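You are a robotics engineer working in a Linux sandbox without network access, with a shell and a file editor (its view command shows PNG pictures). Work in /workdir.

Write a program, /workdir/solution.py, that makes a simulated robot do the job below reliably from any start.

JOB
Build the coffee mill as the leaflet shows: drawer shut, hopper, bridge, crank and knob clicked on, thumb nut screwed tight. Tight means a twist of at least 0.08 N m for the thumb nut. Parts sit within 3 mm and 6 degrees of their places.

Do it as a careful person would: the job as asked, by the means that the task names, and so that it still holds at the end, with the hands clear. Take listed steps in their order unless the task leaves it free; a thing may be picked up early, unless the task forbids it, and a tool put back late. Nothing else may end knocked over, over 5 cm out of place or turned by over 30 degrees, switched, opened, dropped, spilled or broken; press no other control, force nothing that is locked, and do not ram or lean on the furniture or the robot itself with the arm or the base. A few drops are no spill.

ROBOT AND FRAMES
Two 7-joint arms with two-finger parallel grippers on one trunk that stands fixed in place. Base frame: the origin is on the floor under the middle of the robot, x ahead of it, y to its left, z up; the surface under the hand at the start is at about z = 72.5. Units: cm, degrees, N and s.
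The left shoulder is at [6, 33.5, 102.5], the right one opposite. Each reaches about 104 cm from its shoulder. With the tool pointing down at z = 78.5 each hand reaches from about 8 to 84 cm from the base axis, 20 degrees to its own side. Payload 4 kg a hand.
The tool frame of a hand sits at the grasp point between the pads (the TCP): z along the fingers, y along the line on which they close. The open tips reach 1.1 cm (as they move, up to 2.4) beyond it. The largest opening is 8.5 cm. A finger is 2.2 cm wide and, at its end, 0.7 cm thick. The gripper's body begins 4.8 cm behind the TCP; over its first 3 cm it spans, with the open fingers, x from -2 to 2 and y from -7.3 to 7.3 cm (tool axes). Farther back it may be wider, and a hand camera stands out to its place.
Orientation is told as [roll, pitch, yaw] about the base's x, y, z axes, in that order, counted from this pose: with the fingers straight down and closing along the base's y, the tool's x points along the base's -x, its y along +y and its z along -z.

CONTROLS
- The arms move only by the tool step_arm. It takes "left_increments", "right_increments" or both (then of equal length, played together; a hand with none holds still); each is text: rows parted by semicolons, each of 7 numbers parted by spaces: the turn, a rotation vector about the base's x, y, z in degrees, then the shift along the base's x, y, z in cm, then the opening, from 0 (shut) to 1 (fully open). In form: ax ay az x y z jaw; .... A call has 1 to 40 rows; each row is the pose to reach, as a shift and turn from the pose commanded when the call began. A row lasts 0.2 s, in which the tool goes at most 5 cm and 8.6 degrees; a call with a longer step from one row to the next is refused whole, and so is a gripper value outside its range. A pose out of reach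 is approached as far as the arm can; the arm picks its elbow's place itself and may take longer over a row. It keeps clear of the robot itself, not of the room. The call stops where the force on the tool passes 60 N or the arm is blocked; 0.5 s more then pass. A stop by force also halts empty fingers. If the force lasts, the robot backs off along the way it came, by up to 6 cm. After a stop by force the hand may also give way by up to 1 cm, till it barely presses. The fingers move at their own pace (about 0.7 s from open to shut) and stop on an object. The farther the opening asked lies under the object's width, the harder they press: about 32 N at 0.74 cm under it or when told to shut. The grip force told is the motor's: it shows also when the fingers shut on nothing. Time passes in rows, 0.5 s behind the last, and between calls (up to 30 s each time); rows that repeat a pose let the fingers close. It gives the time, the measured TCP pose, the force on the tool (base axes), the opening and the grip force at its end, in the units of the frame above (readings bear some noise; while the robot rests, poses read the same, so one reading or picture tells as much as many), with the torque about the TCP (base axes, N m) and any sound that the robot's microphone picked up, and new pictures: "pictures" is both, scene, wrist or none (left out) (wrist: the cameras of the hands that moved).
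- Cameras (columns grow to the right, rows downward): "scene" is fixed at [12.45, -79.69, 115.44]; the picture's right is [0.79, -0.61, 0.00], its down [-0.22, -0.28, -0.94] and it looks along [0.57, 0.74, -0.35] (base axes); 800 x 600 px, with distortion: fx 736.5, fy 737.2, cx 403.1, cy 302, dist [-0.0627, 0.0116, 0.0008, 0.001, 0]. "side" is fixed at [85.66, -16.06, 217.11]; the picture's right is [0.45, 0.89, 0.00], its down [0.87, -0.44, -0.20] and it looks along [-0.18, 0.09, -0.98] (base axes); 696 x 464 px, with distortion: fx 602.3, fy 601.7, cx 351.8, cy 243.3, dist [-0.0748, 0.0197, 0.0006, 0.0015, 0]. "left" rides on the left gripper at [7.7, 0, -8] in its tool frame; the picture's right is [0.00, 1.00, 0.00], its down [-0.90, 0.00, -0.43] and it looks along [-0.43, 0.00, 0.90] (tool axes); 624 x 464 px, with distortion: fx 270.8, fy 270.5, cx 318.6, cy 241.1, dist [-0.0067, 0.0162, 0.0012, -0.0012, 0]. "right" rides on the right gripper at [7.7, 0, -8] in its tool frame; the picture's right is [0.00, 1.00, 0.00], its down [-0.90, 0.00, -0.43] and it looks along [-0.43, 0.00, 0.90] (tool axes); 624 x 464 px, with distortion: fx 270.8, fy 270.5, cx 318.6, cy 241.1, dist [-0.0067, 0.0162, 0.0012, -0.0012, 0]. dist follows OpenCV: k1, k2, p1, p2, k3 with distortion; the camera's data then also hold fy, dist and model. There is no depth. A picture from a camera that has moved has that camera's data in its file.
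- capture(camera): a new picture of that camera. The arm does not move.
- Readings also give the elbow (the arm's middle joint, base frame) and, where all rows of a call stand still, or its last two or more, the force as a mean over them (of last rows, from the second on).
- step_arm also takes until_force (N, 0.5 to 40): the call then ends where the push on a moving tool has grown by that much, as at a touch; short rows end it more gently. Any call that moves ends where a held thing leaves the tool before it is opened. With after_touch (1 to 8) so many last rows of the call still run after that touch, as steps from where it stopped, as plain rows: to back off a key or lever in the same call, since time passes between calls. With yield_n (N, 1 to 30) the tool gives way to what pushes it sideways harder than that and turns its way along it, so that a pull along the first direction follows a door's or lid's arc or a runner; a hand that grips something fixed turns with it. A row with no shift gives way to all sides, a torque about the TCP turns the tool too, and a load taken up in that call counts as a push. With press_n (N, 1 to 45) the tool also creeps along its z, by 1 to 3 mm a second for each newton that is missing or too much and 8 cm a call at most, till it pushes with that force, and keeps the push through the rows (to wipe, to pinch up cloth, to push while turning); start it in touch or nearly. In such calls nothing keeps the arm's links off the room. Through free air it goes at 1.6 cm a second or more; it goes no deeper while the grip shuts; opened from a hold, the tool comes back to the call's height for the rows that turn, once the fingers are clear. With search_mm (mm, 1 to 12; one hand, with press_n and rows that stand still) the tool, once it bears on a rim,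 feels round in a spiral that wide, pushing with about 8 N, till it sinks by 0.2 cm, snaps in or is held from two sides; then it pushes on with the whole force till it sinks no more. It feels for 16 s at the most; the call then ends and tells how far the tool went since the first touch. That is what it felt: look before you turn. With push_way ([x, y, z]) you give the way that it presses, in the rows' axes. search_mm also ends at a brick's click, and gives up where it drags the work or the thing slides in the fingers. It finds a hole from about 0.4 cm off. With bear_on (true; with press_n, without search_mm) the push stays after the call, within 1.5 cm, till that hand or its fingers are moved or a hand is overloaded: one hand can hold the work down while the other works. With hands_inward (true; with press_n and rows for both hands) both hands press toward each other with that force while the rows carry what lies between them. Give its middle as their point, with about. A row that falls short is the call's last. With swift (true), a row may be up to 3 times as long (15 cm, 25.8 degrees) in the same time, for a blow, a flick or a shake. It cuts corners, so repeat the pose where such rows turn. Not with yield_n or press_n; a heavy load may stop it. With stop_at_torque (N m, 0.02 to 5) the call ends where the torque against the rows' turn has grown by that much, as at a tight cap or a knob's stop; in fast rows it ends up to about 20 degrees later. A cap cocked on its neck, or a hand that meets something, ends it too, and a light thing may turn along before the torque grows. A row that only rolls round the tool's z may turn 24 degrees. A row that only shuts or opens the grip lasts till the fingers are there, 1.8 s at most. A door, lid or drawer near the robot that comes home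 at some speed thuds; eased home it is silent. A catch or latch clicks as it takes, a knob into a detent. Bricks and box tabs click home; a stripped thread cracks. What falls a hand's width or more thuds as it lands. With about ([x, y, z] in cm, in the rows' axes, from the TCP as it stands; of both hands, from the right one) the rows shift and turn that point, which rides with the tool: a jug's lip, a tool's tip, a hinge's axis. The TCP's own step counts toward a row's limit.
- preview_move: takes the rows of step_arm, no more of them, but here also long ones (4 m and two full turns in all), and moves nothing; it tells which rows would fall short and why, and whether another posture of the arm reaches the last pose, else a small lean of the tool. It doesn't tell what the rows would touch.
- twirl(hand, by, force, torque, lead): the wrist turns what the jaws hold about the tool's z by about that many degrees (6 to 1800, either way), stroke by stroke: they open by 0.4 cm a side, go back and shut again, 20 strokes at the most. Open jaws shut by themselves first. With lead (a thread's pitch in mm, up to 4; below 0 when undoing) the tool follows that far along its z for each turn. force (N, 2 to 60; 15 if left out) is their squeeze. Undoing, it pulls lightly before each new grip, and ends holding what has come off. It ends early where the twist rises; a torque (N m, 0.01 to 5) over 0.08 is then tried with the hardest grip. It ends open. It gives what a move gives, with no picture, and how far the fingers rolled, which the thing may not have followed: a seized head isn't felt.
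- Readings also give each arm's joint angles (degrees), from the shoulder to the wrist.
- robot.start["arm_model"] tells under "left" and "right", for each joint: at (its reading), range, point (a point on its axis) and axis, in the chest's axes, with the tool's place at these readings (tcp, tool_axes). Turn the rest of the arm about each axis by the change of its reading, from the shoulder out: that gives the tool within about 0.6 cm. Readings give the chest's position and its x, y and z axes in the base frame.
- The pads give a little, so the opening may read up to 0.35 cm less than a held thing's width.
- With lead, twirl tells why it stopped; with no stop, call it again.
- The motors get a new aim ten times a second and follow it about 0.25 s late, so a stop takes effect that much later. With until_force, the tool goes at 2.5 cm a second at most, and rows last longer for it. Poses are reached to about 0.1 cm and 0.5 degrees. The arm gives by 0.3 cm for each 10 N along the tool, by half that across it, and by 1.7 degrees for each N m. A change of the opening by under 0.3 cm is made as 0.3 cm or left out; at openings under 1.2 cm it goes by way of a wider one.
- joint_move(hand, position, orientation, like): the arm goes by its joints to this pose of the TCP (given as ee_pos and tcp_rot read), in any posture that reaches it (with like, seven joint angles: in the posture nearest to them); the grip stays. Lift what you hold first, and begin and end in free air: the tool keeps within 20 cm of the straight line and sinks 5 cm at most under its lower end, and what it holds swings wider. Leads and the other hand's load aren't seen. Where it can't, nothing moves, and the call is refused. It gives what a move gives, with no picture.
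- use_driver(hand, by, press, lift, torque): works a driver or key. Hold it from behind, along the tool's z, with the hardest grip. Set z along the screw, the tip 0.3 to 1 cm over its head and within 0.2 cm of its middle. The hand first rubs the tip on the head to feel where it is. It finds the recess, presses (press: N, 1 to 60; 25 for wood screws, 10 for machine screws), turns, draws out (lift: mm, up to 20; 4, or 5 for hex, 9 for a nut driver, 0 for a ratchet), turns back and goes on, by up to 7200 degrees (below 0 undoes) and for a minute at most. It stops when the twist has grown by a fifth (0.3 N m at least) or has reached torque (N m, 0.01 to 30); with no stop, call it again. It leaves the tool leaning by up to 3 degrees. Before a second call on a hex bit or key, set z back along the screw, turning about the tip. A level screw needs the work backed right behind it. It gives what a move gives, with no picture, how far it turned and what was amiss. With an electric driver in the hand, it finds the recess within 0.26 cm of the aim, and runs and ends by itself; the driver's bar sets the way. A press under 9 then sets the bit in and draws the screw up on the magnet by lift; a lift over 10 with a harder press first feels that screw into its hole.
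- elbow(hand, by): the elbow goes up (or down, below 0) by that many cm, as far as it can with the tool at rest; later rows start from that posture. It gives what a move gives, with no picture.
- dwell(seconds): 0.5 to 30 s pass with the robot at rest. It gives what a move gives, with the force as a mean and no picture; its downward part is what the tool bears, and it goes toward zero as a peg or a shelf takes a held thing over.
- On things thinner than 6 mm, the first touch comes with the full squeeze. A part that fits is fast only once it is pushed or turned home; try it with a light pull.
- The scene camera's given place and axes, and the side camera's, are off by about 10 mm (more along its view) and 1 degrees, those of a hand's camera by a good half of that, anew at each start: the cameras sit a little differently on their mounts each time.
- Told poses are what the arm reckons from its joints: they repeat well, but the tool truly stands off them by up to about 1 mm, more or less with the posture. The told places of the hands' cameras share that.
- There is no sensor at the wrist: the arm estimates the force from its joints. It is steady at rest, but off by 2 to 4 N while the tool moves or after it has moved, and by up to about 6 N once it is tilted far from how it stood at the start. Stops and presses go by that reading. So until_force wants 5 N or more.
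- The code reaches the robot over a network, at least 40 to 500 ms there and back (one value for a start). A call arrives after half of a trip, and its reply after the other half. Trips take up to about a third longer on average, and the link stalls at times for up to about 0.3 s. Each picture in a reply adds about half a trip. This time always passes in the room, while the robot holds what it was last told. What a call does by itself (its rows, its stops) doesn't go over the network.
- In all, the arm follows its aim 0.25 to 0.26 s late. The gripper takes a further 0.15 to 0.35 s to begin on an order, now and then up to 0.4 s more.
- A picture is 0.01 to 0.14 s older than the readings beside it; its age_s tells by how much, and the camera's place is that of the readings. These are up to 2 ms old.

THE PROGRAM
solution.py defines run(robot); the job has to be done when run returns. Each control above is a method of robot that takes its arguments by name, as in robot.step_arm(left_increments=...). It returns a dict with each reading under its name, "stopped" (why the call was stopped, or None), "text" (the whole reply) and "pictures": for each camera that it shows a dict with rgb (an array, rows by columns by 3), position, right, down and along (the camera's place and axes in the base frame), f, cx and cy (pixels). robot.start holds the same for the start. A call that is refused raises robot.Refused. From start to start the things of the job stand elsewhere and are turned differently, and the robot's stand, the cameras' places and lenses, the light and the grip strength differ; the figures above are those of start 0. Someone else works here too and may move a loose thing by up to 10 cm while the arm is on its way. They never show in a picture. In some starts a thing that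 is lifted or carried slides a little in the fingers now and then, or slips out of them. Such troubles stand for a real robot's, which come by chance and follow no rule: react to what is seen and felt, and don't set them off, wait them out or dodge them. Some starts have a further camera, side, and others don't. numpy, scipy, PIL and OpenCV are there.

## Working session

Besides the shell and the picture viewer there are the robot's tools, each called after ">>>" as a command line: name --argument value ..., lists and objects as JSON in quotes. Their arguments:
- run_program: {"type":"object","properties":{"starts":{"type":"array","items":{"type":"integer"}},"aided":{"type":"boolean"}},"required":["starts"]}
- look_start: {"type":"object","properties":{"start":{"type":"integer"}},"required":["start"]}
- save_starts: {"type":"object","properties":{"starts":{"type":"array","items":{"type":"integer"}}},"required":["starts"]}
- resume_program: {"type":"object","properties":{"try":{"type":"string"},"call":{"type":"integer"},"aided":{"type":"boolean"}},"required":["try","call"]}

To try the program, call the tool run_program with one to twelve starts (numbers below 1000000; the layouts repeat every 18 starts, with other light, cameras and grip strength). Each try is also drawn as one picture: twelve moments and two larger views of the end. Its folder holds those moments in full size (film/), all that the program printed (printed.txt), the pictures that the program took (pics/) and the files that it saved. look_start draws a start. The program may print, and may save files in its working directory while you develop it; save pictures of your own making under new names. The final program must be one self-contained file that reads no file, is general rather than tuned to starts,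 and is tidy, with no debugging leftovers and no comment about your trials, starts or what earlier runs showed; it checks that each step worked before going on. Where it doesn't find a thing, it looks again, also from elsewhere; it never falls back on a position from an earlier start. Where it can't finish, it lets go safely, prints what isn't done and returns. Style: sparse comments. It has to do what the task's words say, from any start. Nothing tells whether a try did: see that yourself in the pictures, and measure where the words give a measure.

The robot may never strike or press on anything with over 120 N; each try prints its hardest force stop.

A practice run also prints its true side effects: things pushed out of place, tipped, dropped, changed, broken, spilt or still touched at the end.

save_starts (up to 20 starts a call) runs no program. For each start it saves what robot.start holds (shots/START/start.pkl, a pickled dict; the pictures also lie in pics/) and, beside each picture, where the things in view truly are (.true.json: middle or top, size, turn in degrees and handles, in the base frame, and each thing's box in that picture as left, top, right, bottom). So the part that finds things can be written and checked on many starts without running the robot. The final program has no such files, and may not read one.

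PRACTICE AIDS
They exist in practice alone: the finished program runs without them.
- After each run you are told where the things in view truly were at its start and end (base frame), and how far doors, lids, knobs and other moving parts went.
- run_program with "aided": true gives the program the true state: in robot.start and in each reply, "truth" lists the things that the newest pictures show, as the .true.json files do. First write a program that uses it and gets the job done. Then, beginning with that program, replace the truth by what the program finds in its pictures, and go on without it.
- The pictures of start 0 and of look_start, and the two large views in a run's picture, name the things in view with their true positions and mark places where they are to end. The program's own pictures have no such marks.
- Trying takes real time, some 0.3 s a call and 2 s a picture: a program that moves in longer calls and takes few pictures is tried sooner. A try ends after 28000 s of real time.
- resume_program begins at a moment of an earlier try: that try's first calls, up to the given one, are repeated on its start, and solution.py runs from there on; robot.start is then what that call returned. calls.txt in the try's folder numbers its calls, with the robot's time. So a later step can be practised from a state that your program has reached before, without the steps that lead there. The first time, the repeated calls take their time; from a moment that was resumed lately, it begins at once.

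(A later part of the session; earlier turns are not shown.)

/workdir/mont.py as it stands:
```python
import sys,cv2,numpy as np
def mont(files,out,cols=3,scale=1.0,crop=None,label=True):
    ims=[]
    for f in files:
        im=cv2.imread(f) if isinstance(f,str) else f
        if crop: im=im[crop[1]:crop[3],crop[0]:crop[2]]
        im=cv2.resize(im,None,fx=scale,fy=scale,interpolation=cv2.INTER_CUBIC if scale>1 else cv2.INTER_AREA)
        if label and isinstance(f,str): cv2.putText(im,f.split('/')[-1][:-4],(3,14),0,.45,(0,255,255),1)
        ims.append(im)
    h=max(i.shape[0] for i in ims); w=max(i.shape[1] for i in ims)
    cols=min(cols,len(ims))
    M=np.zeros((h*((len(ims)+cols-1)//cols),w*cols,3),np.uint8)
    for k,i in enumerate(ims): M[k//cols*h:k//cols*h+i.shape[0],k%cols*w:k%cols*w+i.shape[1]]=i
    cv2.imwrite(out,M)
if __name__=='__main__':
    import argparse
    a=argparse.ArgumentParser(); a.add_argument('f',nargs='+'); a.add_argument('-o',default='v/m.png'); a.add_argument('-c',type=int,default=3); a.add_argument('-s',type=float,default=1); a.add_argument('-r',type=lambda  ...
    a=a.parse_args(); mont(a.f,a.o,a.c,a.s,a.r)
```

>>> run_program --starts '[37,38,39,40,41,42,43,44,45]' --aided true

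```text
start 37: the program ran to its end; ended at 66 s after 42 calls; force stops 0; side effects: none; picture: runs/026_start37/film.png
truly, at the start (base frame, cm): coffee mill case middle [58.3, -4.9, 76.6], turned 82.0 degrees; grounds drawer middle [61.2, 17.8, 75.5], turned 8.0 degrees; burr ring middle [51.9, 31.5, 74.8], turned 178.0 degrees; burr spindle middle [74.3, 19.0, 79.1], turned -88.0 degrees; notched collar middle [71.5, -34.2, 73.7], turned 150.0 degrees; bean hopper middle [76.7, -20.1, 75.1], turned -180.0 degrees; bearing bridge middle [73.9, 28.0, 74.3], turned 42.0 degrees; mill crank middle [61.4, -23.8, 74.4], turned 61.0 degrees; thumb nut middle [65.3, -37.9, 74.2], turned -9.0 degrees; crank knob middle [74.6, -45.8, 73.7], turned -86.0 degrees; cream prep board middle [64.1, 24.3, 73.4], turned -88.0 degrees; green prep board middle [65.1, -32.1, 72.9], turned -91.0 degrees
truly, at the end (base frame, cm): coffee mill case middle [58.3, -4.9, 76.6], turned 82.0 degrees; grounds drawer middle [61.2, 17.8, 75.5], turned 8.0 degrees; burr ring middle [51.9, 31.5, 74.8], turned 178.0 degrees; burr spindle middle [74.3, 19.0, 79.1], turned -88.0 degrees; notched collar middle [71.5, -34.2, 73.7], turned 150.0 degrees; bean hopper middle [76.7, -20.1, 75.1], turned -180.0 degrees; bearing bridge middle [73.9, 28.0, 74.3], turned 42.0 degrees; mill crank middle [61.4, -23.8, 74.4], turned 61.0 degrees; thumb nut middle [65.3, -37.9, 74.2], turned -9.0 degrees; crank knob middle [74.6, -45.8, 73.7], turned -86.0 degrees; green prep board middle [65.1, -32.1, 72.9], turned -91.0 degrees; cream prep board middle [64.1, 24.3, 73.4], turned -88.0 degrees
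calib left [ 0.06  0.26 -0.02 -0.34 -0.4   0.63] [58.62 -4.87 72.49] 81.80332039731697 0.7098513480356802
calib right [ 0.3   0.14  1.06  0.25 -0.29 -0.91] [58.61 -5.05 72.41] 82.97396403076783 0.6838816243090281

start 38: the program ran to its end; ended at 58 s after 42 calls; force stops 0; side effects: none; picture: runs/026_start38/film.png
truly, at the start (base frame, cm): coffee mill case middle [65.9, 9.2, 76.6], turned 107.0 degrees; grounds drawer middle [53.9, 26.6, 75.5], turned -114.0 degrees; burr ring middle [56.8, 41.6, 74.8], turned -111.0 degrees; burr spindle middle [72.5, 26.4, 79.1], turned -92.0 degrees; notched collar middle [55.4, -19.2, 73.7], turned -27.0 degrees; bean hopper middle [74.7, -12.4, 75.3], turned 165.0 degrees; bearing bridge middle [65.8, 39.0, 74.0], turned -85.0 degrees; mill crank middle [48.2, -10.6, 74.1], turned -83.0 degrees; thumb nut middle [59.1, -30.9, 74.2], turned 11.0 degrees; crank knob middle [71.3, -26.9, 74.5], turned 141.0 degrees; cream prep board middle [62.7, 32.3, 73.4], turned -92.0 degrees; green prep board middle [63.7, -23.0, 72.9], turned -84.0 degrees
truly, at the end (base frame, cm): coffee mill case middle [65.9, 9.2, 76.6], turned 107.0 degrees; grounds drawer middle [53.9, 26.6, 75.5], turned -114.0 degrees; burr ring middle [56.8, 41.6, 74.8], turned -111.0 degrees; burr spindle middle [72.5, 26.4, 79.1], turned -92.0 degrees; notched collar middle [55.4, -19.2, 73.7], turned -27.0 degrees; bean hopper middle [74.7, -12.4, 75.3], turned 165.0 degrees; bearing bridge middle [65.8, 39.0, 74.0], turned -85.0 degrees; mill crank middle [48.2, -10.6, 74.1], turned -83.0 degrees; thumb nut middle [59.1, -30.9, 74.2], turned 11.0 degrees; crank knob middle [71.3, -26.9, 74.5], turned 141.0 degrees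; cream prep board middle [62.7, 32.3, 73.4], turned -92.0 degrees; green prep board middle [63.7, -23.0, 72.9], turned -84.0 degrees
calib left [ 0.28 -0.17  0.19 -0.41  0.43  0.23] [66.17  9.33 72.75] 107.06691243841254 0.6184156651393359
calib right [ 0.6  -0.04  0.32 -0.14 -0.28 -0.3 ] [66.23  9.29 72.52] 107.38662333138205 0.6213954539910652

start 39: the program ran to its end; ended at 58 s after 42 calls; force stops 0; side effects: none; picture: runs/026_start39/film.png
truly, at the start (base frame, cm): coffee mill case middle [53.4, -11.1, 76.6], turned -176.0 degrees; grounds drawer middle [53.8, 7.0, 75.5], turned 169.0 degrees; burr ring middle [67.8, 13.4, 74.8], turned -105.0 degrees; burr spindle middle [64.2, 5.1, 79.1], turned -90.0 degrees; notched collar middle [67.5, -37.6, 73.7], turned -142.0 degrees; bean hopper middle [50.4, -45.3, 75.3], turned -19.0 degrees; bearing bridge middle [71.8, 26.5, 73.5], turned 175.0 degrees; mill crank middle [71.6, -29.1, 73.6], turned -83.0 degrees; thumb nut middle [44.1, -36.4, 74.2], turned -29.0 degrees; crank knob middle [60.9, -23.7, 74.0], turned 48.0 degrees; cream prep board middle [54.3, 10.7, 73.4], turned -90.0 degrees; green prep board middle [56.4, -36.5, 72.9], turned -81.0 degrees
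truly, at the end (base frame, cm): coffee mill case middle [53.4, -11.1, 76.6], turned -176.0 degrees; grounds drawer middle [53.8, 7.0, 75.5], turned 169.0 degrees; burr ring middle [67.8, 13.4, 74.8], turned -105.0 degrees; burr spindle middle [64.2, 5.1, 79.1], turned -90.0 degrees; notched collar middle [67.5, -37.6, 73.7], turned -142.0 degrees; bean hopper middle [50.4, -45.3, 75.3], turned -19.0 degrees; bearing bridge middle [71.8, 26.5, 73.5], turned 175.0 degrees; mill crank middle [71.6, -29.1, 73.6], turned -83.0 degrees; thumb nut middle [44.1, -36.4, 74.2], turned -29.0 degrees; crank knob middle [60.9, -23.7, 74.0], turned 48.0 degrees; green prep board middle [56.4, -36.5, 72.9], turned -81.0 degrees
calib left [-0.04 -0.2  -0.92 -0.34  0.17  0.69] [ 53.41 -10.93  72.52] -176.3250320272 0.7173771983204447
calib right [ 0.17  0.42  0.54  0.26  0.02 -0.39] [ 53.3  -10.93  72.48] -175.90722930662028 0.6854830536186722

start 40: the program ran to its end; ended at 57 s after 42 calls; force stops 0; side effects: none; picture: runs/026_start40/film.png
truly, at the start (base frame, cm): coffee mill case middle [55.7, -8.6, 76.6], turned -97.0 degrees; grounds drawer middle [38.1, 6.3, 75.5], turned 98.0 degrees; burr ring middle [42.8, 22.7, 74.8], turned 5.0 degrees; burr spindle middle [63.3, 9.6, 79.1], turned -86.0 degrees; notched collar middle [54.2, -27.0, 73.7], turned -156.0 degrees; bean hopper middle [43.1, -46.2, 75.1], turned 4.0 degrees; bearing bridge middle [60.1, 24.2, 74.0], turned 148.0 degrees; mill crank middle [62.1, -41.9, 74.1], turned -27.0 degrees; thumb nut middle [39.8, -25.0, 74.2], turned -36.0 degrees; crank knob middle [33.1, -21.0, 73.7], turned 110.0 degrees; green prep board middle [46.2, -34.2, 72.9], turned -88.0 degrees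; cream prep board middle [52.9, 14.3, 73.4], turned -86.0 degrees
truly, at the end (base frame, cm): coffee mill case middle [55.7, -8.6, 76.6], turned -97.0 degrees; grounds drawer middle [38.1, 6.3, 75.5], turned 98.0 degrees; burr ring middle [42.8, 22.7, 74.8], turned 5.0 degrees; burr spindle middle [63.3, 9.6, 79.1], turned -86.0 degrees; notched collar middle [54.2, -27.0, 73.7], turned -156.0 degrees; bean hopper middle [43.1, -46.2, 75.1], turned 4.0 degrees; bearing bridge middle [60.1, 24.2, 74.0], turned 148.0 degrees; mill crank middle [62.1, -41.9, 74.1], turned -27.0 degrees; thumb nut middle [39.8, -25.0, 74.2], turned -36.0 degrees; crank knob middle [33.1, -21.0, 73.7], turned 110.0 degrees; green prep board middle [46.2, -34.2, 72.9], turned -88.0 degrees; yellow beaker middle [58.5, -60.0, 76.9], turned -90.0 degrees; cream prep board middle [52.9, 14.3, 73.4], turned -86.0 degrees
calib left [ 0.71 -0.28 -0.26 -0.45 -0.77  0.39] [55.41 -8.5  72.56] -96.76918950174957 0.6937296073339329
calib right [-0.61  0.47  1.   -0.42  0.15 -0.47] [55.41 -8.35 72.55] -96.81631118480128 0.6646374884564019

start 41: the program ran to its end; ended at 56 s after 42 calls; force stops 0; side effects: none; picture: runs/026_start41/film.png
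truly, at the start (base frame, cm): coffee mill case middle [56.8, 5.4, 76.6], turned 89.0 degrees; grounds drawer middle [40.0, 29.8, 75.5], turned -69.0 degrees; burr ring middle [55.9, 32.2, 74.8], turned -162.0 degrees; burr spindle middle [63.8, 27.8, 79.1], turned -93.0 degrees; notched collar middle [54.5, -28.7, 73.7], turned 159.0 degrees; bean hopper middle [60.0, -10.5, 75.2], turned -168.0 degrees; bearing bridge middle [63.3, 20.3, 73.5], turned -179.0 degrees; mill crank middle [43.1, -9.4, 74.1], turned 140.0 degrees; thumb nut middle [63.7, -32.3, 74.2], turned 175.0 degrees; crank knob middle [41.4, -29.1, 74.5], turned -138.0 degrees; cream prep board middle [54.1, 33.8, 73.4], turned -93.0 degrees; green prep board middle [51.2, -21.9, 72.9], turned -92.0 degrees
truly, at the end (base frame, cm): coffee mill case middle [56.8, 5.4, 76.6], turned 89.0 degrees; grounds drawer middle [40.0, 29.8, 75.5], turned -69.0 degrees; burr ring middle [55.9, 32.2, 74.8], turned -162.0 degrees; burr spindle middle [63.8, 27.8, 79.1], turned -93.0 degrees; notched collar middle [54.5, -28.7, 73.7], turned 159.0 degrees; bean hopper middle [60.0, -10.5, 75.2], turned -168.0 degrees; bearing bridge middle [63.3, 20.3, 73.5], turned -179.0 degrees; mill crank middle [43.1, -9.4, 74.1], turned 140.0 degrees; thumb nut middle [63.7, -32.3, 74.2], turned 175.0 degrees; crank knob middle [41.4, -29.1, 74.5], turned -138.0 degrees; cream prep board middle [54.1, 33.8, 73.4], turned -93.0 degrees; green prep board middle [51.2, -21.9, 72.9], turned -92.0 degrees; yellow beaker middle [63.5, -45.0, 76.9], turned -90.0 degrees; yellow beaker lid middle [62.5, -55.5, 73.5], turned -90.0 degrees
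calib left [-0.22  0.58  0.99  0.28 -0.31 -0.73] [57.08  5.41 72.55] 89.4652514895159 0.6787806872239054
calib right [-0.02  0.09  0.78 -0.04 -0.35 -0.21] [57.28  5.5  72.56] 89.03156848578502 0.658620857845134

start 42: the program ran to its end; ended at 58 s after 42 calls; force stops 0; side effects: none; picture: runs/026_start42/film.png
truly, at the start (base frame, cm): coffee mill case middle [65.2, 0.3, 76.6], turned -21.0 degrees; grounds drawer middle [53.7, 20.6, 75.5], turned 84.0 degrees; burr ring middle [66.8, 16.5, 74.6], turned -144.0 degrees; burr spindle middle [72.2, 23.3, 79.1], turned -85.0 degrees; notched collar middle [58.6, -20.2, 73.7], turned 69.0 degrees; bean hopper middle [78.3, -22.0, 75.0], turned 86.0 degrees; bearing bridge middle [68.2, 35.1, 74.3], turned 56.0 degrees; mill crank middle [57.8, -32.8, 74.4], turned 71.0 degrees; thumb nut middle [46.2, -36.2, 74.2], turned 20.0 degrees; crank knob middle [47.7, -25.8, 74.5], turned -65.0 degrees; cream prep board middle [61.8, 28.0, 73.4], turned -85.0 degrees; green prep board middle [60.8, -28.6, 72.9], turned -98.0 degrees
truly, at the end (base frame, cm): coffee mill case middle [65.2, 0.3, 76.6], turned -21.0 degrees; grounds drawer middle [53.7, 20.6, 75.5], turned 84.0 degrees; burr ring middle [66.8, 16.5, 74.6], turned -144.0 degrees; burr spindle middle [72.2, 23.3, 79.1], turned -85.0 degrees; notched collar middle [58.6, -20.2, 73.7], turned 69.0 degrees; bean hopper middle [78.3, -22.0, 75.0], turned 86.0 degrees; bearing bridge middle [68.2, 35.1, 74.3], turned 56.0 degrees; mill crank middle [57.8, -32.8, 74.4], turned 71.0 degrees; thumb nut middle [46.2, -36.2, 74.2], turned 20.0 degrees; crank knob middle [47.7, -25.8, 74.5], turned -65.0 degrees; green prep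 board middle [60.8, -28.6, 72.9], turned -98.0 degrees; cream prep board middle [61.8, 28.0, 73.4], turned -85.0 degrees
calib left [ 0.31  0.08 -0.9  -0.13  0.17  0.61] [65.05 -0.02 72.43] -20.64818599309292 0.6971446278898615
calib right [-0.3  -0.23  1.53  0.16  0.45 -0.27] [65.01  0.13 72.52] -20.34650826876932 0.7115873502982452

start 43: the program ran to its end; ended at 56 s after 42 calls; force stops 0; side effects: none; picture: runs/026_start43/film.png
truly, at the start (base frame, cm): coffee mill case middle [69.5, -4.1, 76.6], turned -105.0 degrees; grounds drawer middle [50.0, 15.4, 75.3], turned 53.0 degrees; burr ring middle [59.7, 29.8, 74.8], turned 156.0 degrees; burr spindle middle [72.7, 21.8, 79.1], turned -93.0 degrees; notched collar middle [56.2, -37.7, 73.7], turned 88.0 degrees; bean hopper middle [77.7, -18.8, 75.0], turned 86.0 degrees; bearing bridge middle [64.1, 17.8, 74.0], turned 28.0 degrees; mill crank middle [70.8, -30.8, 74.4], turned 12.0 degrees; thumb nut middle [51.8, -20.0, 74.2], turned 118.0 degrees; crank knob middle [61.5, -30.8, 74.5], turned -154.0 degrees; green prep board middle [62.5, -29.6, 72.9], turned -85.0 degrees; cream prep board middle [63.0, 27.8, 73.4], turned -93.0 degrees; yellow beaker middle [73.5, -50.0, 76.9], turned -90.0 degrees
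truly, at the end (base frame, cm): coffee mill case middle [69.5, -4.1, 76.6], turned -105.0 degrees; grounds drawer middle [50.0, 15.4, 75.3], turned 53.0 degrees; burr ring middle [59.7, 29.8, 74.8], turned 156.0 degrees; burr spindle middle [72.7, 21.8, 79.1], turned -93.0 degrees; notched collar middle [56.2, -37.7, 73.7], turned 88.0 degrees; bean hopper middle [77.7, -18.8, 75.0], turned 86.0 degrees; bearing bridge middle [64.1, 17.8, 74.0], turned 28.0 degrees; mill crank middle [70.8, -30.8, 74.4], turned 12.0 degrees; thumb nut middle [51.8, -20.0, 74.2], turned 118.0 degrees; crank knob middle [61.5, -30.8, 74.5], turned -154.0 degrees; green prep board middle [62.5, -29.6, 72.9], turned -85.0 degrees; cream prep board middle [63.0, 27.8, 73.4], turned -93.0 degrees
calib left [-0.27  0.18  0.58 -0.42  0.69  0.66] [69.18 -3.96 72.56] -104.87689548487859 0.6490936270039386
calib right [-0.33  0.03 -0.67 -0.13 -0.54  0.19] [69.3  -3.91 72.6 ] -105.60468483863086 0.701888843484612

start 44: the program ran to its end; ended at 63 s after 42 calls; force stops 0; side effects: none; picture: runs/026_start44/film.png
truly, at the start (base frame, cm): coffee mill case middle [53.8, -2.9, 76.6], turned -168.0 degrees; grounds drawer middle [48.4, 18.5, 75.5], turned 114.0 degrees; burr ring middle [68.1, 29.3, 74.8], turned -32.0 degrees; burr spindle middle [63.4, 18.0, 79.1], turned -92.0 degrees; notched collar middle [46.3, -40.1, 73.7], turned -59.0 degrees; bean hopper middle [41.2, -18.1, 75.2], turned 53.0 degrees; bearing bridge middle [51.4, 32.2, 74.3], turned -150.0 degrees; mill crank middle [39.8, -29.0, 74.4], turned -13.0 degrees; thumb nut middle [73.2, -24.6, 73.4], turned 38.0 degrees; crank knob middle [63.4, -20.3, 74.0], turned 16.0 degrees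; cream prep board middle [53.6, 23.8, 73.4], turned -92.0 degrees; green prep board middle [51.4, -31.0, 72.9], turned -96.0 degrees; coffee mill leaflet middle [83.9, 7.4, 85.8], turned -92.0 degrees
truly, at the end (base frame, cm): coffee mill case middle [53.8, -2.9, 76.6], turned -168.0 degrees; grounds drawer middle [48.4, 18.5, 75.5], turned 114.0 degrees; burr ring middle [68.1, 29.3, 74.8], turned -32.0 degrees; burr spindle middle [63.4, 18.0, 79.1], turned -92.0 degrees; notched collar middle [46.3, -40.1, 73.7], turned -59.0 degrees; bean hopper middle [41.2, -18.1, 75.2], turned 53.0 degrees; bearing bridge middle [51.4, 32.2, 74.3], turned -150.0 degrees; mill crank middle [39.8, -29.0, 74.4], turned -13.0 degrees; thumb nut middle [73.2, -24.6, 73.4], turned 38.0 degrees; crank knob middle [63.4, -20.3, 74.0], turned 16.0 degrees; green prep board middle [51.4, -31.0, 72.9], turned -96.0 degrees; cream prep board middle [53.6, 23.8, 73.4], turned -92.0 degrees; yellow beaker middle [63.5, -55.0, 76.9], turned -90.0 degrees
calib left [-0.49  0.02 -0.5   0.05 -0.55  0.17] [53.6  -2.69 72.63] -167.68664399701012 0.7014887594533645
calib right [-0.48 -0.09  1.03 -0.06  0.33  0.61] [53.75 -2.51 72.5 ] -167.63573928883102 0.6626747291943608

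start 45: the program ran to its end; ended at 56 s after 42 calls; force stops 0; side effects: none; picture: runs/026_start45/film.png
truly, at the start (base frame, cm): coffee mill case middle [56.7, -8.1, 76.6], turned 13.0 degrees; grounds drawer middle [51.9, 14.8, 75.5], turned -122.0 degrees; burr ring middle [60.3, 29.0, 74.5], turned 34.0 degrees; burr spindle middle [69.7, 8.6, 79.1], turned -103.0 degrees; notched collar middle [61.8, -36.2, 73.7], turned -138.0 degrees; bean hopper middle [70.5, -27.6, 75.3], turned -172.0 degrees; bearing bridge middle [73.7, 18.4, 74.3], turned -146.0 degrees; mill crank middle [70.3, -39.7, 74.4], turned -167.0 degrees; thumb nut middle [41.4, -28.3, 73.4], turned -29.0 degrees; crank knob middle [49.2, -29.3, 74.5], turned -47.0 degrees; cream prep board middle [61.2, 16.2, 73.4], turned -103.0 degrees; green prep board middle [59.7, -31.5, 72.9], turned -77.0 degrees
truly, at the end (base frame, cm): coffee mill case middle [56.7, -8.1, 76.6], turned 13.0 degrees; grounds drawer middle [51.9, 14.8, 75.5], turned -122.0 degrees; burr ring middle [60.3, 29.0, 74.5], turned 34.0 degrees; burr spindle middle [69.7, 8.6, 79.1], turned -103.0 degrees; notched collar middle [61.8, -36.2, 73.7], turned -138.0 degrees; bean hopper middle [70.5, -27.6, 75.3], turned -172.0 degrees; bearing bridge middle [73.7, 18.4, 74.3], turned -146.0 degrees; mill crank middle [70.3, -39.7, 74.4], turned -167.0 degrees; thumb nut middle [41.4, -28.3, 73.4], turned -29.0 degrees; crank knob middle [49.2, -29.3, 74.5], turned -47.0 degrees; green prep board middle [59.7, -31.5, 72.9], turned -77.0 degrees
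calib left [ 0.28  0.29 -0.37 -0.28  0.24 -0.06] [56.76 -8.52 72.52] 13.110271663406765 0.6908428372175254
calib right [-0.5   0.43  0.89 -0.09 -0.57 -0.57] [56.54 -8.34 72.52] 13.091209947278143 0.7026284586780217
```

>>> run_program --starts '[46,47,48,49,50,51,52,53]' --aided true

```text
start 46: the program ran to its end; ended at 55 s after 42 calls; force stops 0; side effects: none; picture: runs/027_start46/film.png
truly, at the start (base frame, cm): coffee mill case middle [53.5, -10.7, 76.6], turned 120.0 degrees; grounds drawer middle [67.2, 22.6, 75.5], turned -95.0 degrees; burr ring middle [37.1, 22.0, 74.8], turned -20.0 degrees; burr spindle middle [61.4, 11.3, 79.1], turned -92.0 degrees; notched collar middle [43.9, -26.3, 73.7], turned 96.0 degrees; bean hopper middle [63.1, -43.6, 75.3], turned -31.0 degrees; bearing bridge middle [49.9, 22.1, 74.3], turned 163.0 degrees; mill crank middle [57.5, -23.7, 74.4], turned 3.0 degrees; thumb nut middle [68.6, -26.2, 73.8], turned 82.0 degrees; crank knob middle [38.9, -39.3, 74.5], turned 121.0 degrees; green prep board middle [53.0, -34.9, 72.9], turned -87.0 degrees; cream prep board middle [51.6, 17.1, 73.4], turned -92.0 degrees
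truly, at the end (base frame, cm): coffee mill case middle [53.5, -10.7, 76.6], turned 120.0 degrees; grounds drawer middle [67.2, 22.6, 75.5], turned -95.0 degrees; burr ring middle [37.1, 22.0, 74.8], turned -20.0 degrees; burr spindle middle [61.4, 11.3, 79.1], turned -92.0 degrees; notched collar middle [43.9, -26.3, 73.7], turned 96.0 degrees; bean hopper middle [63.1, -43.6, 75.3], turned -31.0 degrees; bearing bridge middle [49.9, 22.1, 74.3], turned 163.0 degrees; mill crank middle [57.5, -23.7, 74.4], turned 3.0 degrees; thumb nut middle [68.6, -26.2, 73.8], turned 82.0 degrees; crank knob middle [38.9, -39.3, 74.5], turned 121.0 degrees; green prep board middle [53.0, -34.9, 72.9], turned -87.0 degrees; cream prep board middle [51.6, 17.1, 73.4], turned -92.0 degrees; yellow beaker middle [63.5, -60.0, 76.9], turned -90.0 degrees
calib left [-0.42 -0.08  0.66 -0.28 -0.03 -0.01] [ 53.62 -10.57  72.63] 119.96161579634934 0.7000512832372147
calib right [ 0.27  0.33 -0.2   0.39 -0.29  0.58] [ 53.83 -10.46  72.49] 119.75760186354793 0.7008786747168297

start 47: the program ran to its end; ended at 64 s after 42 calls; force stops 0; side effects: none; picture: runs/027_start47/film.png
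truly, at the start (base frame, cm): coffee mill case middle [63.2, -2.6, 76.6], turned 44.0 degrees; grounds drawer middle [44.5, 17.6, 75.5], turned -143.0 degrees; burr ring middle [48.4, 34.2, 74.8], turned 38.0 degrees; burr spindle middle [68.8, 19.0, 79.1], turned -89.0 degrees; notched collar middle [42.0, -35.2, 73.7], turned -138.0 degrees; bean hopper middle [64.9, -21.4, 75.3], turned -126.0 degrees; bearing bridge middle [59.4, 27.0, 74.3], turned 26.0 degrees; mill crank middle [71.9, -35.0, 74.1], turned -121.0 degrees; thumb nut middle [48.9, -21.0, 74.2], turned -160.0 degrees; crank knob middle [48.1, -29.1, 74.5], turned -125.0 degrees; cream prep board middle [58.8, 24.4, 73.4], turned -89.0 degrees; green prep board middle [56.6, -29.7, 72.9], turned -97.0 degrees
truly, at the end (base frame, cm): coffee mill case middle [63.2, -2.6, 76.6], turned 44.0 degrees; grounds drawer middle [44.5, 17.6, 75.5], turned -143.0 degrees; burr ring middle [48.4, 34.2, 74.8], turned 38.0 degrees; burr spindle middle [68.8, 19.0, 79.1], turned -89.0 degrees; notched collar middle [42.0, -35.2, 73.7], turned -138.0 degrees; bean hopper middle [64.9, -21.4, 75.3], turned -126.0 degrees; bearing bridge middle [59.4, 27.0, 74.3], turned 26.0 degrees; mill crank middle [71.9, -35.0, 74.1], turned -121.0 degrees; thumb nut middle [48.9, -21.0, 74.2], turned -160.0 degrees; crank knob middle [48.1, -29.1, 74.5], turned -125.0 degrees; green prep board middle [56.6, -29.7, 72.9], turned -97.0 degrees; cream prep board middle [58.8, 24.4, 73.4], turned -89.0 degrees; yellow beaker middle [68.5, -50.0, 76.9], turned -90.0 degrees
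calib left [ 0.22  0.53  0.72 -1.33  0.27 -0.34] [63.32 -2.77 72.47] 44.1244843771349 0.6703972706375206
calib right [-0.41  0.17  0.02  0.12  0.85 -0.13] [63.37 -2.67 72.4 ] 43.772399325787724 0.6143084550396023

start 48: the program ran to its end; ended at 65 s after 42 calls; force stops 0; side effects: none; picture: runs/027_start48/film.png
truly, at the start (base frame, cm): coffee mill case middle [60.9, 13.0, 76.6], turned 88.0 degrees; grounds drawer middle [43.7, 30.9, 75.5], turned 59.0 degrees; burr ring middle [46.6, 43.1, 74.8], turned 162.0 degrees; burr spindle middle [59.2, 30.4, 79.1], turned -88.0 degrees; notched collar middle [48.5, -27.9, 72.9], turned -90.0 degrees; bean hopper middle [63.9, -5.1, 75.3], turned 176.0 degrees; bearing bridge middle [62.7, 43.7, 74.0], turned 0.0 degrees; mill crank middle [52.9, -12.0, 74.4], turned 159.0 degrees; thumb nut middle [54.9, -22.3, 74.2], turned 135.0 degrees; crank knob middle [43.8, -10.9, 74.5], turned 119.0 degrees; cream prep board middle [49.0, 35.6, 73.4], turned -88.0 degrees; green prep board middle [51.9, -12.6, 72.9], turned -99.0 degrees; yellow beaker middle [63.5, -40.0, 76.9], turned -90.0 degrees
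truly, at the end (base frame, cm): coffee mill case middle [60.9, 13.0, 76.6], turned 88.0 degrees; grounds drawer middle [43.7, 30.9, 75.5], turned 59.0 degrees; burr ring middle [46.6, 43.1, 74.8], turned 162.0 degrees; burr spindle middle [59.2, 30.4, 79.1], turned -88.0 degrees; notched collar middle [48.5, -27.9, 72.9], turned -90.0 degrees; bean hopper middle [63.9, -5.1, 75.3], turned 176.0 degrees; bearing bridge middle [62.7, 43.7, 74.0], turned 0.0 degrees; mill crank middle [52.9, -12.0, 74.4], turned 159.0 degrees; thumb nut middle [54.9, -22.3, 74.2], turned 135.0 degrees; crank knob middle [43.8, -10.9, 74.5], turned 119.0 degrees; cream prep board middle [49.0, 35.6, 73.4], turned -88.0 degrees; yellow beaker middle [63.5, -40.0, 76.9], turned -90.0 degrees; yellow beaker lid middle [62.5, -50.5, 73.5], turned -90.0 degrees; green prep board middle [51.9, -12.6, 72.9], turned -99.0 degrees
calib left [-0.03  0.26  0.61  0.2  -0.26 -0.2 ] [61.11 13.07 72.56] 88.00828945151243 0.5783804877773461
calib right [-0.28  0.41  0.85 -0.53  0.79 -0.95] [61.27 13.17 72.49] 88.63672828438001 0.6649832886166418

start 49: the program ran to its end; ended at 52 s after 42 calls; force stops 0; side effects: none; picture: runs/027_start49/film.png
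truly, at the start (base frame, cm): coffee mill case middle [54.4, 0.1, 76.6], turned 22.0 degrees; grounds drawer middle [47.4, 20.5, 75.5], turned -100.0 degrees; burr ring middle [56.4, 37.1, 74.8], turned -71.0 degrees; burr spindle middle [57.0, 23.4, 79.1], turned -86.0 degrees; notched collar middle [62.7, -32.8, 73.4], turned 109.0 degrees; bean hopper middle [59.5, -16.3, 75.3], turned -34.0 degrees; bearing bridge middle [47.5, 35.5, 74.0], turned 116.0 degrees; mill crank middle [38.5, -36.0, 74.1], turned -99.0 degrees; thumb nut middle [38.2, -14.1, 74.2], turned -152.0 degrees; crank knob middle [57.0, -35.6, 73.7], turned -87.0 degrees; cream prep board middle [46.7, 28.2, 73.4], turned -86.0 degrees; green prep board middle [46.0, -23.2, 72.9], turned -86.0 degrees
truly, at the end (base frame, cm): coffee mill case middle [54.4, 0.1, 76.6], turned 22.0 degrees; grounds drawer middle [47.4, 20.5, 75.5], turned -100.0 degrees; burr ring middle [56.4, 37.1, 74.8], turned -71.0 degrees; burr spindle middle [57.0, 23.4, 79.1], turned -86.0 degrees; notched collar middle [62.7, -32.8, 73.4], turned 109.0 degrees; bean hopper middle [59.5, -16.3, 75.3], turned -34.0 degrees; bearing bridge middle [47.5, 35.5, 74.0], turned 116.0 degrees; mill crank middle [38.5, -36.0, 74.1], turned -99.0 degrees; thumb nut middle [38.2, -14.1, 74.2], turned -152.0 degrees; crank knob middle [57.0, -35.6, 73.7], turned -87.0 degrees; cream prep board middle [46.7, 28.2, 73.4], turned -86.0 degrees; green prep board middle [46.0, -23.2, 72.9], turned -86.0 degrees; yellow beaker middle [58.5, -50.0, 76.9], turned -90.0 degrees; green beaker middle [68.0, -45.5, 76.9], turned -90.0 degrees; yellow beaker lid middle [57.5, -60.5, 73.5], turned -90.0 degrees
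calib left [-0.32  0.1   0.27 -0.11 -0.21  0.62] [54.58 -0.3  72.55] 21.597827332515397 0.6677076594310867
calib right [ 0.65 -0.03 -0.93  0.05  0.3   0.5 ] [54.49 -0.36 72.49] 22.038667071571624 0.5985512678881293

start 50: the program ran to its end; ended at 60 s after 42 calls; force stops 0; side effects: none; picture: runs/027_start50/film.png
truly, at the start (base frame, cm): coffee mill case middle [61.5, 3.4, 76.6], turned -165.0 degrees; grounds drawer middle [40.5, 15.1, 75.5], turned 73.0 degrees; burr ring middle [49.3, 27.7, 74.8], turned 102.0 degrees; burr spindle middle [61.3, 19.7, 79.1], turned -89.0 degrees; notched collar middle [50.5, -35.9, 73.7], turned 47.0 degrees; bean hopper middle [65.2, -27.9, 75.3], turned -146.0 degrees; bearing bridge middle [66.8, 24.6, 74.0], turned 103.0 degrees; mill crank middle [36.8, -13.0, 73.6], turned 12.0 degrees; thumb nut middle [39.2, -37.3, 73.8], turned 146.0 degrees; crank knob middle [44.1, -26.2, 74.5], turned -105.0 degrees; cream prep board middle [51.2, 24.9, 73.4], turned -89.0 degrees; green prep board middle [55.2, -28.1, 72.9], turned -89.0 degrees; coffee mill leaflet middle [85.0, 7.7, 85.8], turned -91.0 degrees
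truly, at the end (base frame, cm): coffee mill case middle [61.5, 3.4, 76.6], turned -165.0 degrees; grounds drawer middle [40.5, 15.1, 75.5], turned 73.0 degrees; burr ring middle [49.3, 27.7, 74.8], turned 102.0 degrees; burr spindle middle [61.3, 19.7, 79.1], turned -89.0 degrees; notched collar middle [50.5, -35.9, 73.7], turned 47.0 degrees; bean hopper middle [65.2, -27.9, 75.3], turned -146.0 degrees; bearing bridge middle [66.8, 24.6, 74.0], turned 103.0 degrees; mill crank middle [36.8, -13.0, 73.6], turned 12.0 degrees; thumb nut middle [39.2, -37.3, 73.8], turned 146.0 degrees; crank knob middle [44.1, -26.2, 74.5], turned -105.0 degrees; cream prep board middle [51.2, 24.9, 73.4], turned -89.0 degrees; green prep board middle [55.2, -28.1, 72.9], turned -89.0 degrees; yellow beaker middle [63.5, -50.0, 76.9], turned -90.0 degrees
calib left [ 0.17 -0.33 -0.16 -0.18 -0.22  0.73] [61.34  3.77 72.54] -165.8762691918328 0.6415611358287163
calib right [-0.76 -0.49  0.88 -0.21 -0.15  0.4 ] [61.55  3.76 72.44] -165.67241237235112 0.5907979673729554

start 51: the program ran to its end; ended at 54 s after 42 calls; force stops 0; side effects: none; picture: runs/027_start51/film.png
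truly, at the start (base frame, cm): coffee mill case middle [73.5, 16.2, 76.6], turned -179.0 degrees; grounds drawer middle [55.6, 24.9, 75.3], turned -102.0 degrees; burr ring middle [74.3, 40.1, 74.8], turned 77.0 degrees; burr spindle middle [72.5, 32.0, 79.1], turned -90.0 degrees; notched collar middle [74.9, -23.7, 73.7], turned -103.0 degrees; bean hopper middle [77.5, -11.1, 75.1], turned 63.0 degrees; bearing bridge middle [49.8, 49.9, 74.0], turned 158.0 degrees; mill crank middle [62.2, -15.5, 74.4], turned 81.0 degrees; thumb nut middle [49.9, -11.3, 74.2], turned -27.0 degrees; crank knob middle [56.7, -22.2, 74.5], turned 37.0 degrees; green prep board middle [62.4, -20.0, 72.9], turned -85.0 degrees; cream prep board middle [62.5, 37.5, 73.4], turned -90.0 degrees; yellow beaker middle [73.5, -40.0, 76.9], turned -90.0 degrees
truly, at the end (base frame, cm): coffee mill case middle [73.5, 16.2, 76.6], turned -179.0 degrees; grounds drawer middle [55.6, 24.9, 75.3], turned -102.0 degrees; burr ring middle [74.3, 40.1, 74.8], turned 77.0 degrees; burr spindle middle [72.5, 32.0, 79.1], turned -90.0 degrees; notched collar middle [74.9, -23.7, 73.7], turned -103.0 degrees; bean hopper middle [77.5, -11.1, 75.1], turned 63.0 degrees; bearing bridge middle [49.8, 49.9, 74.0], turned 158.0 degrees; mill crank middle [62.2, -15.5, 74.4], turned 81.0 degrees; thumb nut middle [49.9, -11.3, 74.2], turned -27.0 degrees; crank knob middle [56.7, -22.2, 74.5], turned 37.0 degrees; cream prep board middle [62.5, 37.5, 73.4], turned -90.0 degrees; green prep board middle [62.4, -20.0, 72.9], turned -85.0 degrees
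calib left [-0.33  0.41  1.31 -0.12  0.22 -0.4 ] [73.62 16.47 72.55] -178.75565441036215 0.7042139111995185
calib right [ 0.51  0.2   0.21 -0.35 -0.19 -0.28] [73.25 16.44 72.91] -178.5256084723927 0.5554874069323996

start 52: the program ran to its end; ended at 60 s after 42 calls; force stops 0; side effects: none; picture: runs/027_start52/film.png
truly, at the start (base frame, cm): coffee mill case middle [57.5, 10.3, 76.6], turned 160.0 degrees; grounds drawer middle [36.2, 21.9, 75.5], turned 93.0 degrees; burr ring middle [36.8, 42.3, 74.8], turned -44.0 degrees; burr spindle middle [57.2, 27.1, 79.1], turned -87.0 degrees; notched collar middle [46.3, -28.4, 73.7], turned -143.0 degrees; bean hopper middle [61.9, -8.3, 75.1], turned 110.0 degrees; bearing bridge middle [45.5, 35.9, 74.3], turned -110.0 degrees; mill crank middle [63.9, -21.4, 74.1], turned 115.0 degrees; thumb nut middle [33.1, -10.5, 73.9], turned 102.0 degrees; crank knob middle [35.9, -18.2, 74.5], turned -5.0 degrees; green prep board middle [48.3, -19.9, 72.9], turned -93.0 degrees; cream prep board middle [46.9, 32.1, 73.4], turned -87.0 degrees
truly, at the end (base frame, cm): coffee mill case middle [57.5, 10.3, 76.6], turned 160.0 degrees; grounds drawer middle [36.2, 21.9, 75.5], turned 93.0 degrees; burr ring middle [36.8, 42.3, 74.8], turned -44.0 degrees; burr spindle middle [57.2, 27.1, 79.1], turned -87.0 degrees; notched collar middle [46.3, -28.4, 73.7], turned -143.0 degrees; bean hopper middle [61.9, -8.3, 75.1], turned 110.0 degrees; bearing bridge middle [45.5, 35.9, 74.3], turned -110.0 degrees; mill crank middle [63.9, -21.4, 74.1], turned 115.0 degrees; thumb nut middle [33.1, -10.5, 73.9], turned 102.0 degrees; crank knob middle [35.9, -18.2, 74.5], turned -5.0 degrees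; cream prep board middle [46.9, 32.1, 73.4], turned -87.0 degrees; yellow beaker middle [58.5, -45.0, 76.9], turned -90.0 degrees; green prep board middle [48.3, -19.9, 72.9], turned -93.0 degrees; yellow beaker lid middle [57.5, -55.5, 73.5], turned -90.0 degrees; green beaker middle [68.0, -40.5, 76.9], turned -90.0 degrees
calib left [ 0.16 -0.44 -0.2  -0.68  0.22  0.17] [57.69 10.76 72.79] 160.1749553585403 0.6616916788675138
calib right [ 0.23  0.7  -0.    0.02 -0.67 -0.53] [57.86 10.71 72.5 ] 159.93490476886183 0.6323997211961143

start 53: the program ran to its end; ended at 54 s after 42 calls; force stops 0; side effects: none; picture: runs/027_start53/film.png
truly, at the start (base frame, cm): coffee mill case middle [52.8, 2.9, 76.6], turned -130.0 degrees; grounds drawer middle [34.9, 24.3, 75.5], turned -70.0 degrees; burr ring middle [32.3, 36.0, 74.5], turned -63.0 degrees; burr spindle middle [58.4, 25.4, 79.1], turned -90.0 degrees; notched collar middle [44.2, -9.0, 73.5], turned 1.0 degrees; bean hopper middle [56.4, -32.1, 75.1], turned 178.0 degrees; bearing bridge middle [62.8, 20.2, 74.0], turned 162.0 degrees; mill crank middle [39.5, -23.1, 74.4], turned 76.0 degrees; thumb nut middle [57.6, -14.8, 74.2], turned 153.0 degrees; crank knob middle [40.9, -33.2, 74.1], turned -113.0 degrees; green prep board middle [47.2, -20.3, 72.9], turned -89.0 degrees; cream prep board middle [48.4, 30.9, 73.4], turned -90.0 degrees; yellow beaker middle [58.5, -45.0, 76.9], turned -90.0 degrees; green beaker middle [68.0, -40.5, 76.9], turned -90.0 degrees; coffee mill leaflet middle [82.0, 14.6, 85.8], turned -95.0 degrees
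truly, at the end (base frame, cm): coffee mill case middle [52.8, 2.9, 76.6], turned -130.0 degrees; grounds drawer middle [34.9, 24.3, 75.5], turned -70.0 degrees; burr ring middle [32.3, 36.0, 74.5], turned -63.0 degrees; burr spindle middle [58.4, 25.4, 79.1], turned -90.0 degrees; notched collar middle [44.2, -9.0, 73.5], turned 1.0 degrees; bean hopper middle [56.4, -32.1, 75.1], turned 178.0 degrees; bearing bridge middle [62.8, 20.2, 74.0], turned 162.0 degrees; mill crank middle [39.5, -23.1, 74.4], turned 76.0 degrees; thumb nut middle [57.6, -14.8, 74.2], turned 153.0 degrees; crank knob middle [40.9, -33.2, 74.1], turned -113.0 degrees; cream prep board middle [48.4, 30.9, 73.4], turned -90.0 degrees; yellow beaker middle [58.5, -45.0, 76.9], turned -90.0 degrees; green prep board middle [47.2, -20.3, 72.9], turned -89.0 degrees; yellow beaker lid middle [57.5, -55.5, 73.5], turned -90.0 degrees; green beaker middle [68.0, -40.5, 76.9], turned -90.0 degrees
calib left [-0.05 -0.07  0.78 -0.15  0.39 -0.15] [52.61  3.16 72.5 ] -129.84437199567182 0.5887728328868884
calib right [ 0.42  0.1   1.19  0.28 -0.03  0.48] [52.71  3.01 72.48] -129.96650341413456 0.6601104480832624
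```

```bash
cd /workdir && mkdir -p ov && for s in $(seq 36 53); do ln -sfn $(ls -d /workdir/runs/02[567]_start$s) ov/$s; done; python mont.py ov/36/ov_l{0,1,2,3}.png ov/36/ov_r{0,1,2,3}.png -c 4 -s 0.8
```

```text
(no output)
```

View /workdir/v/m.png

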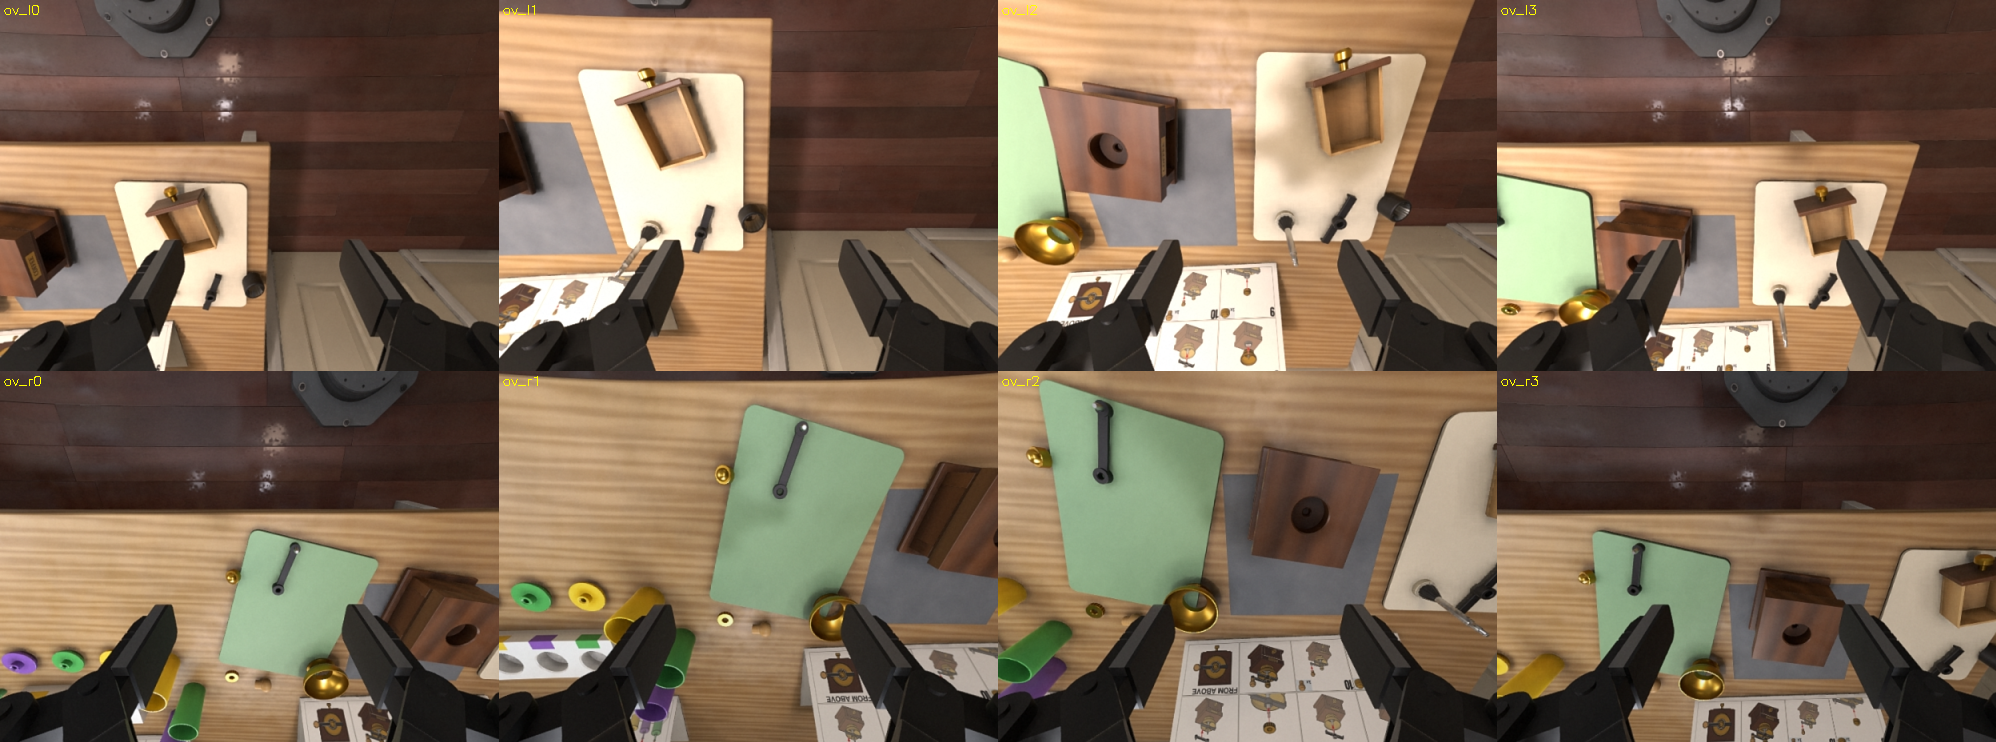

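```bash
cd /workdir && python mont.py $(for s in $(seq 36 53); do echo ov/$s/ov_r2.png; done) -c 6 -s 0.53
```

```text
(no output)
```

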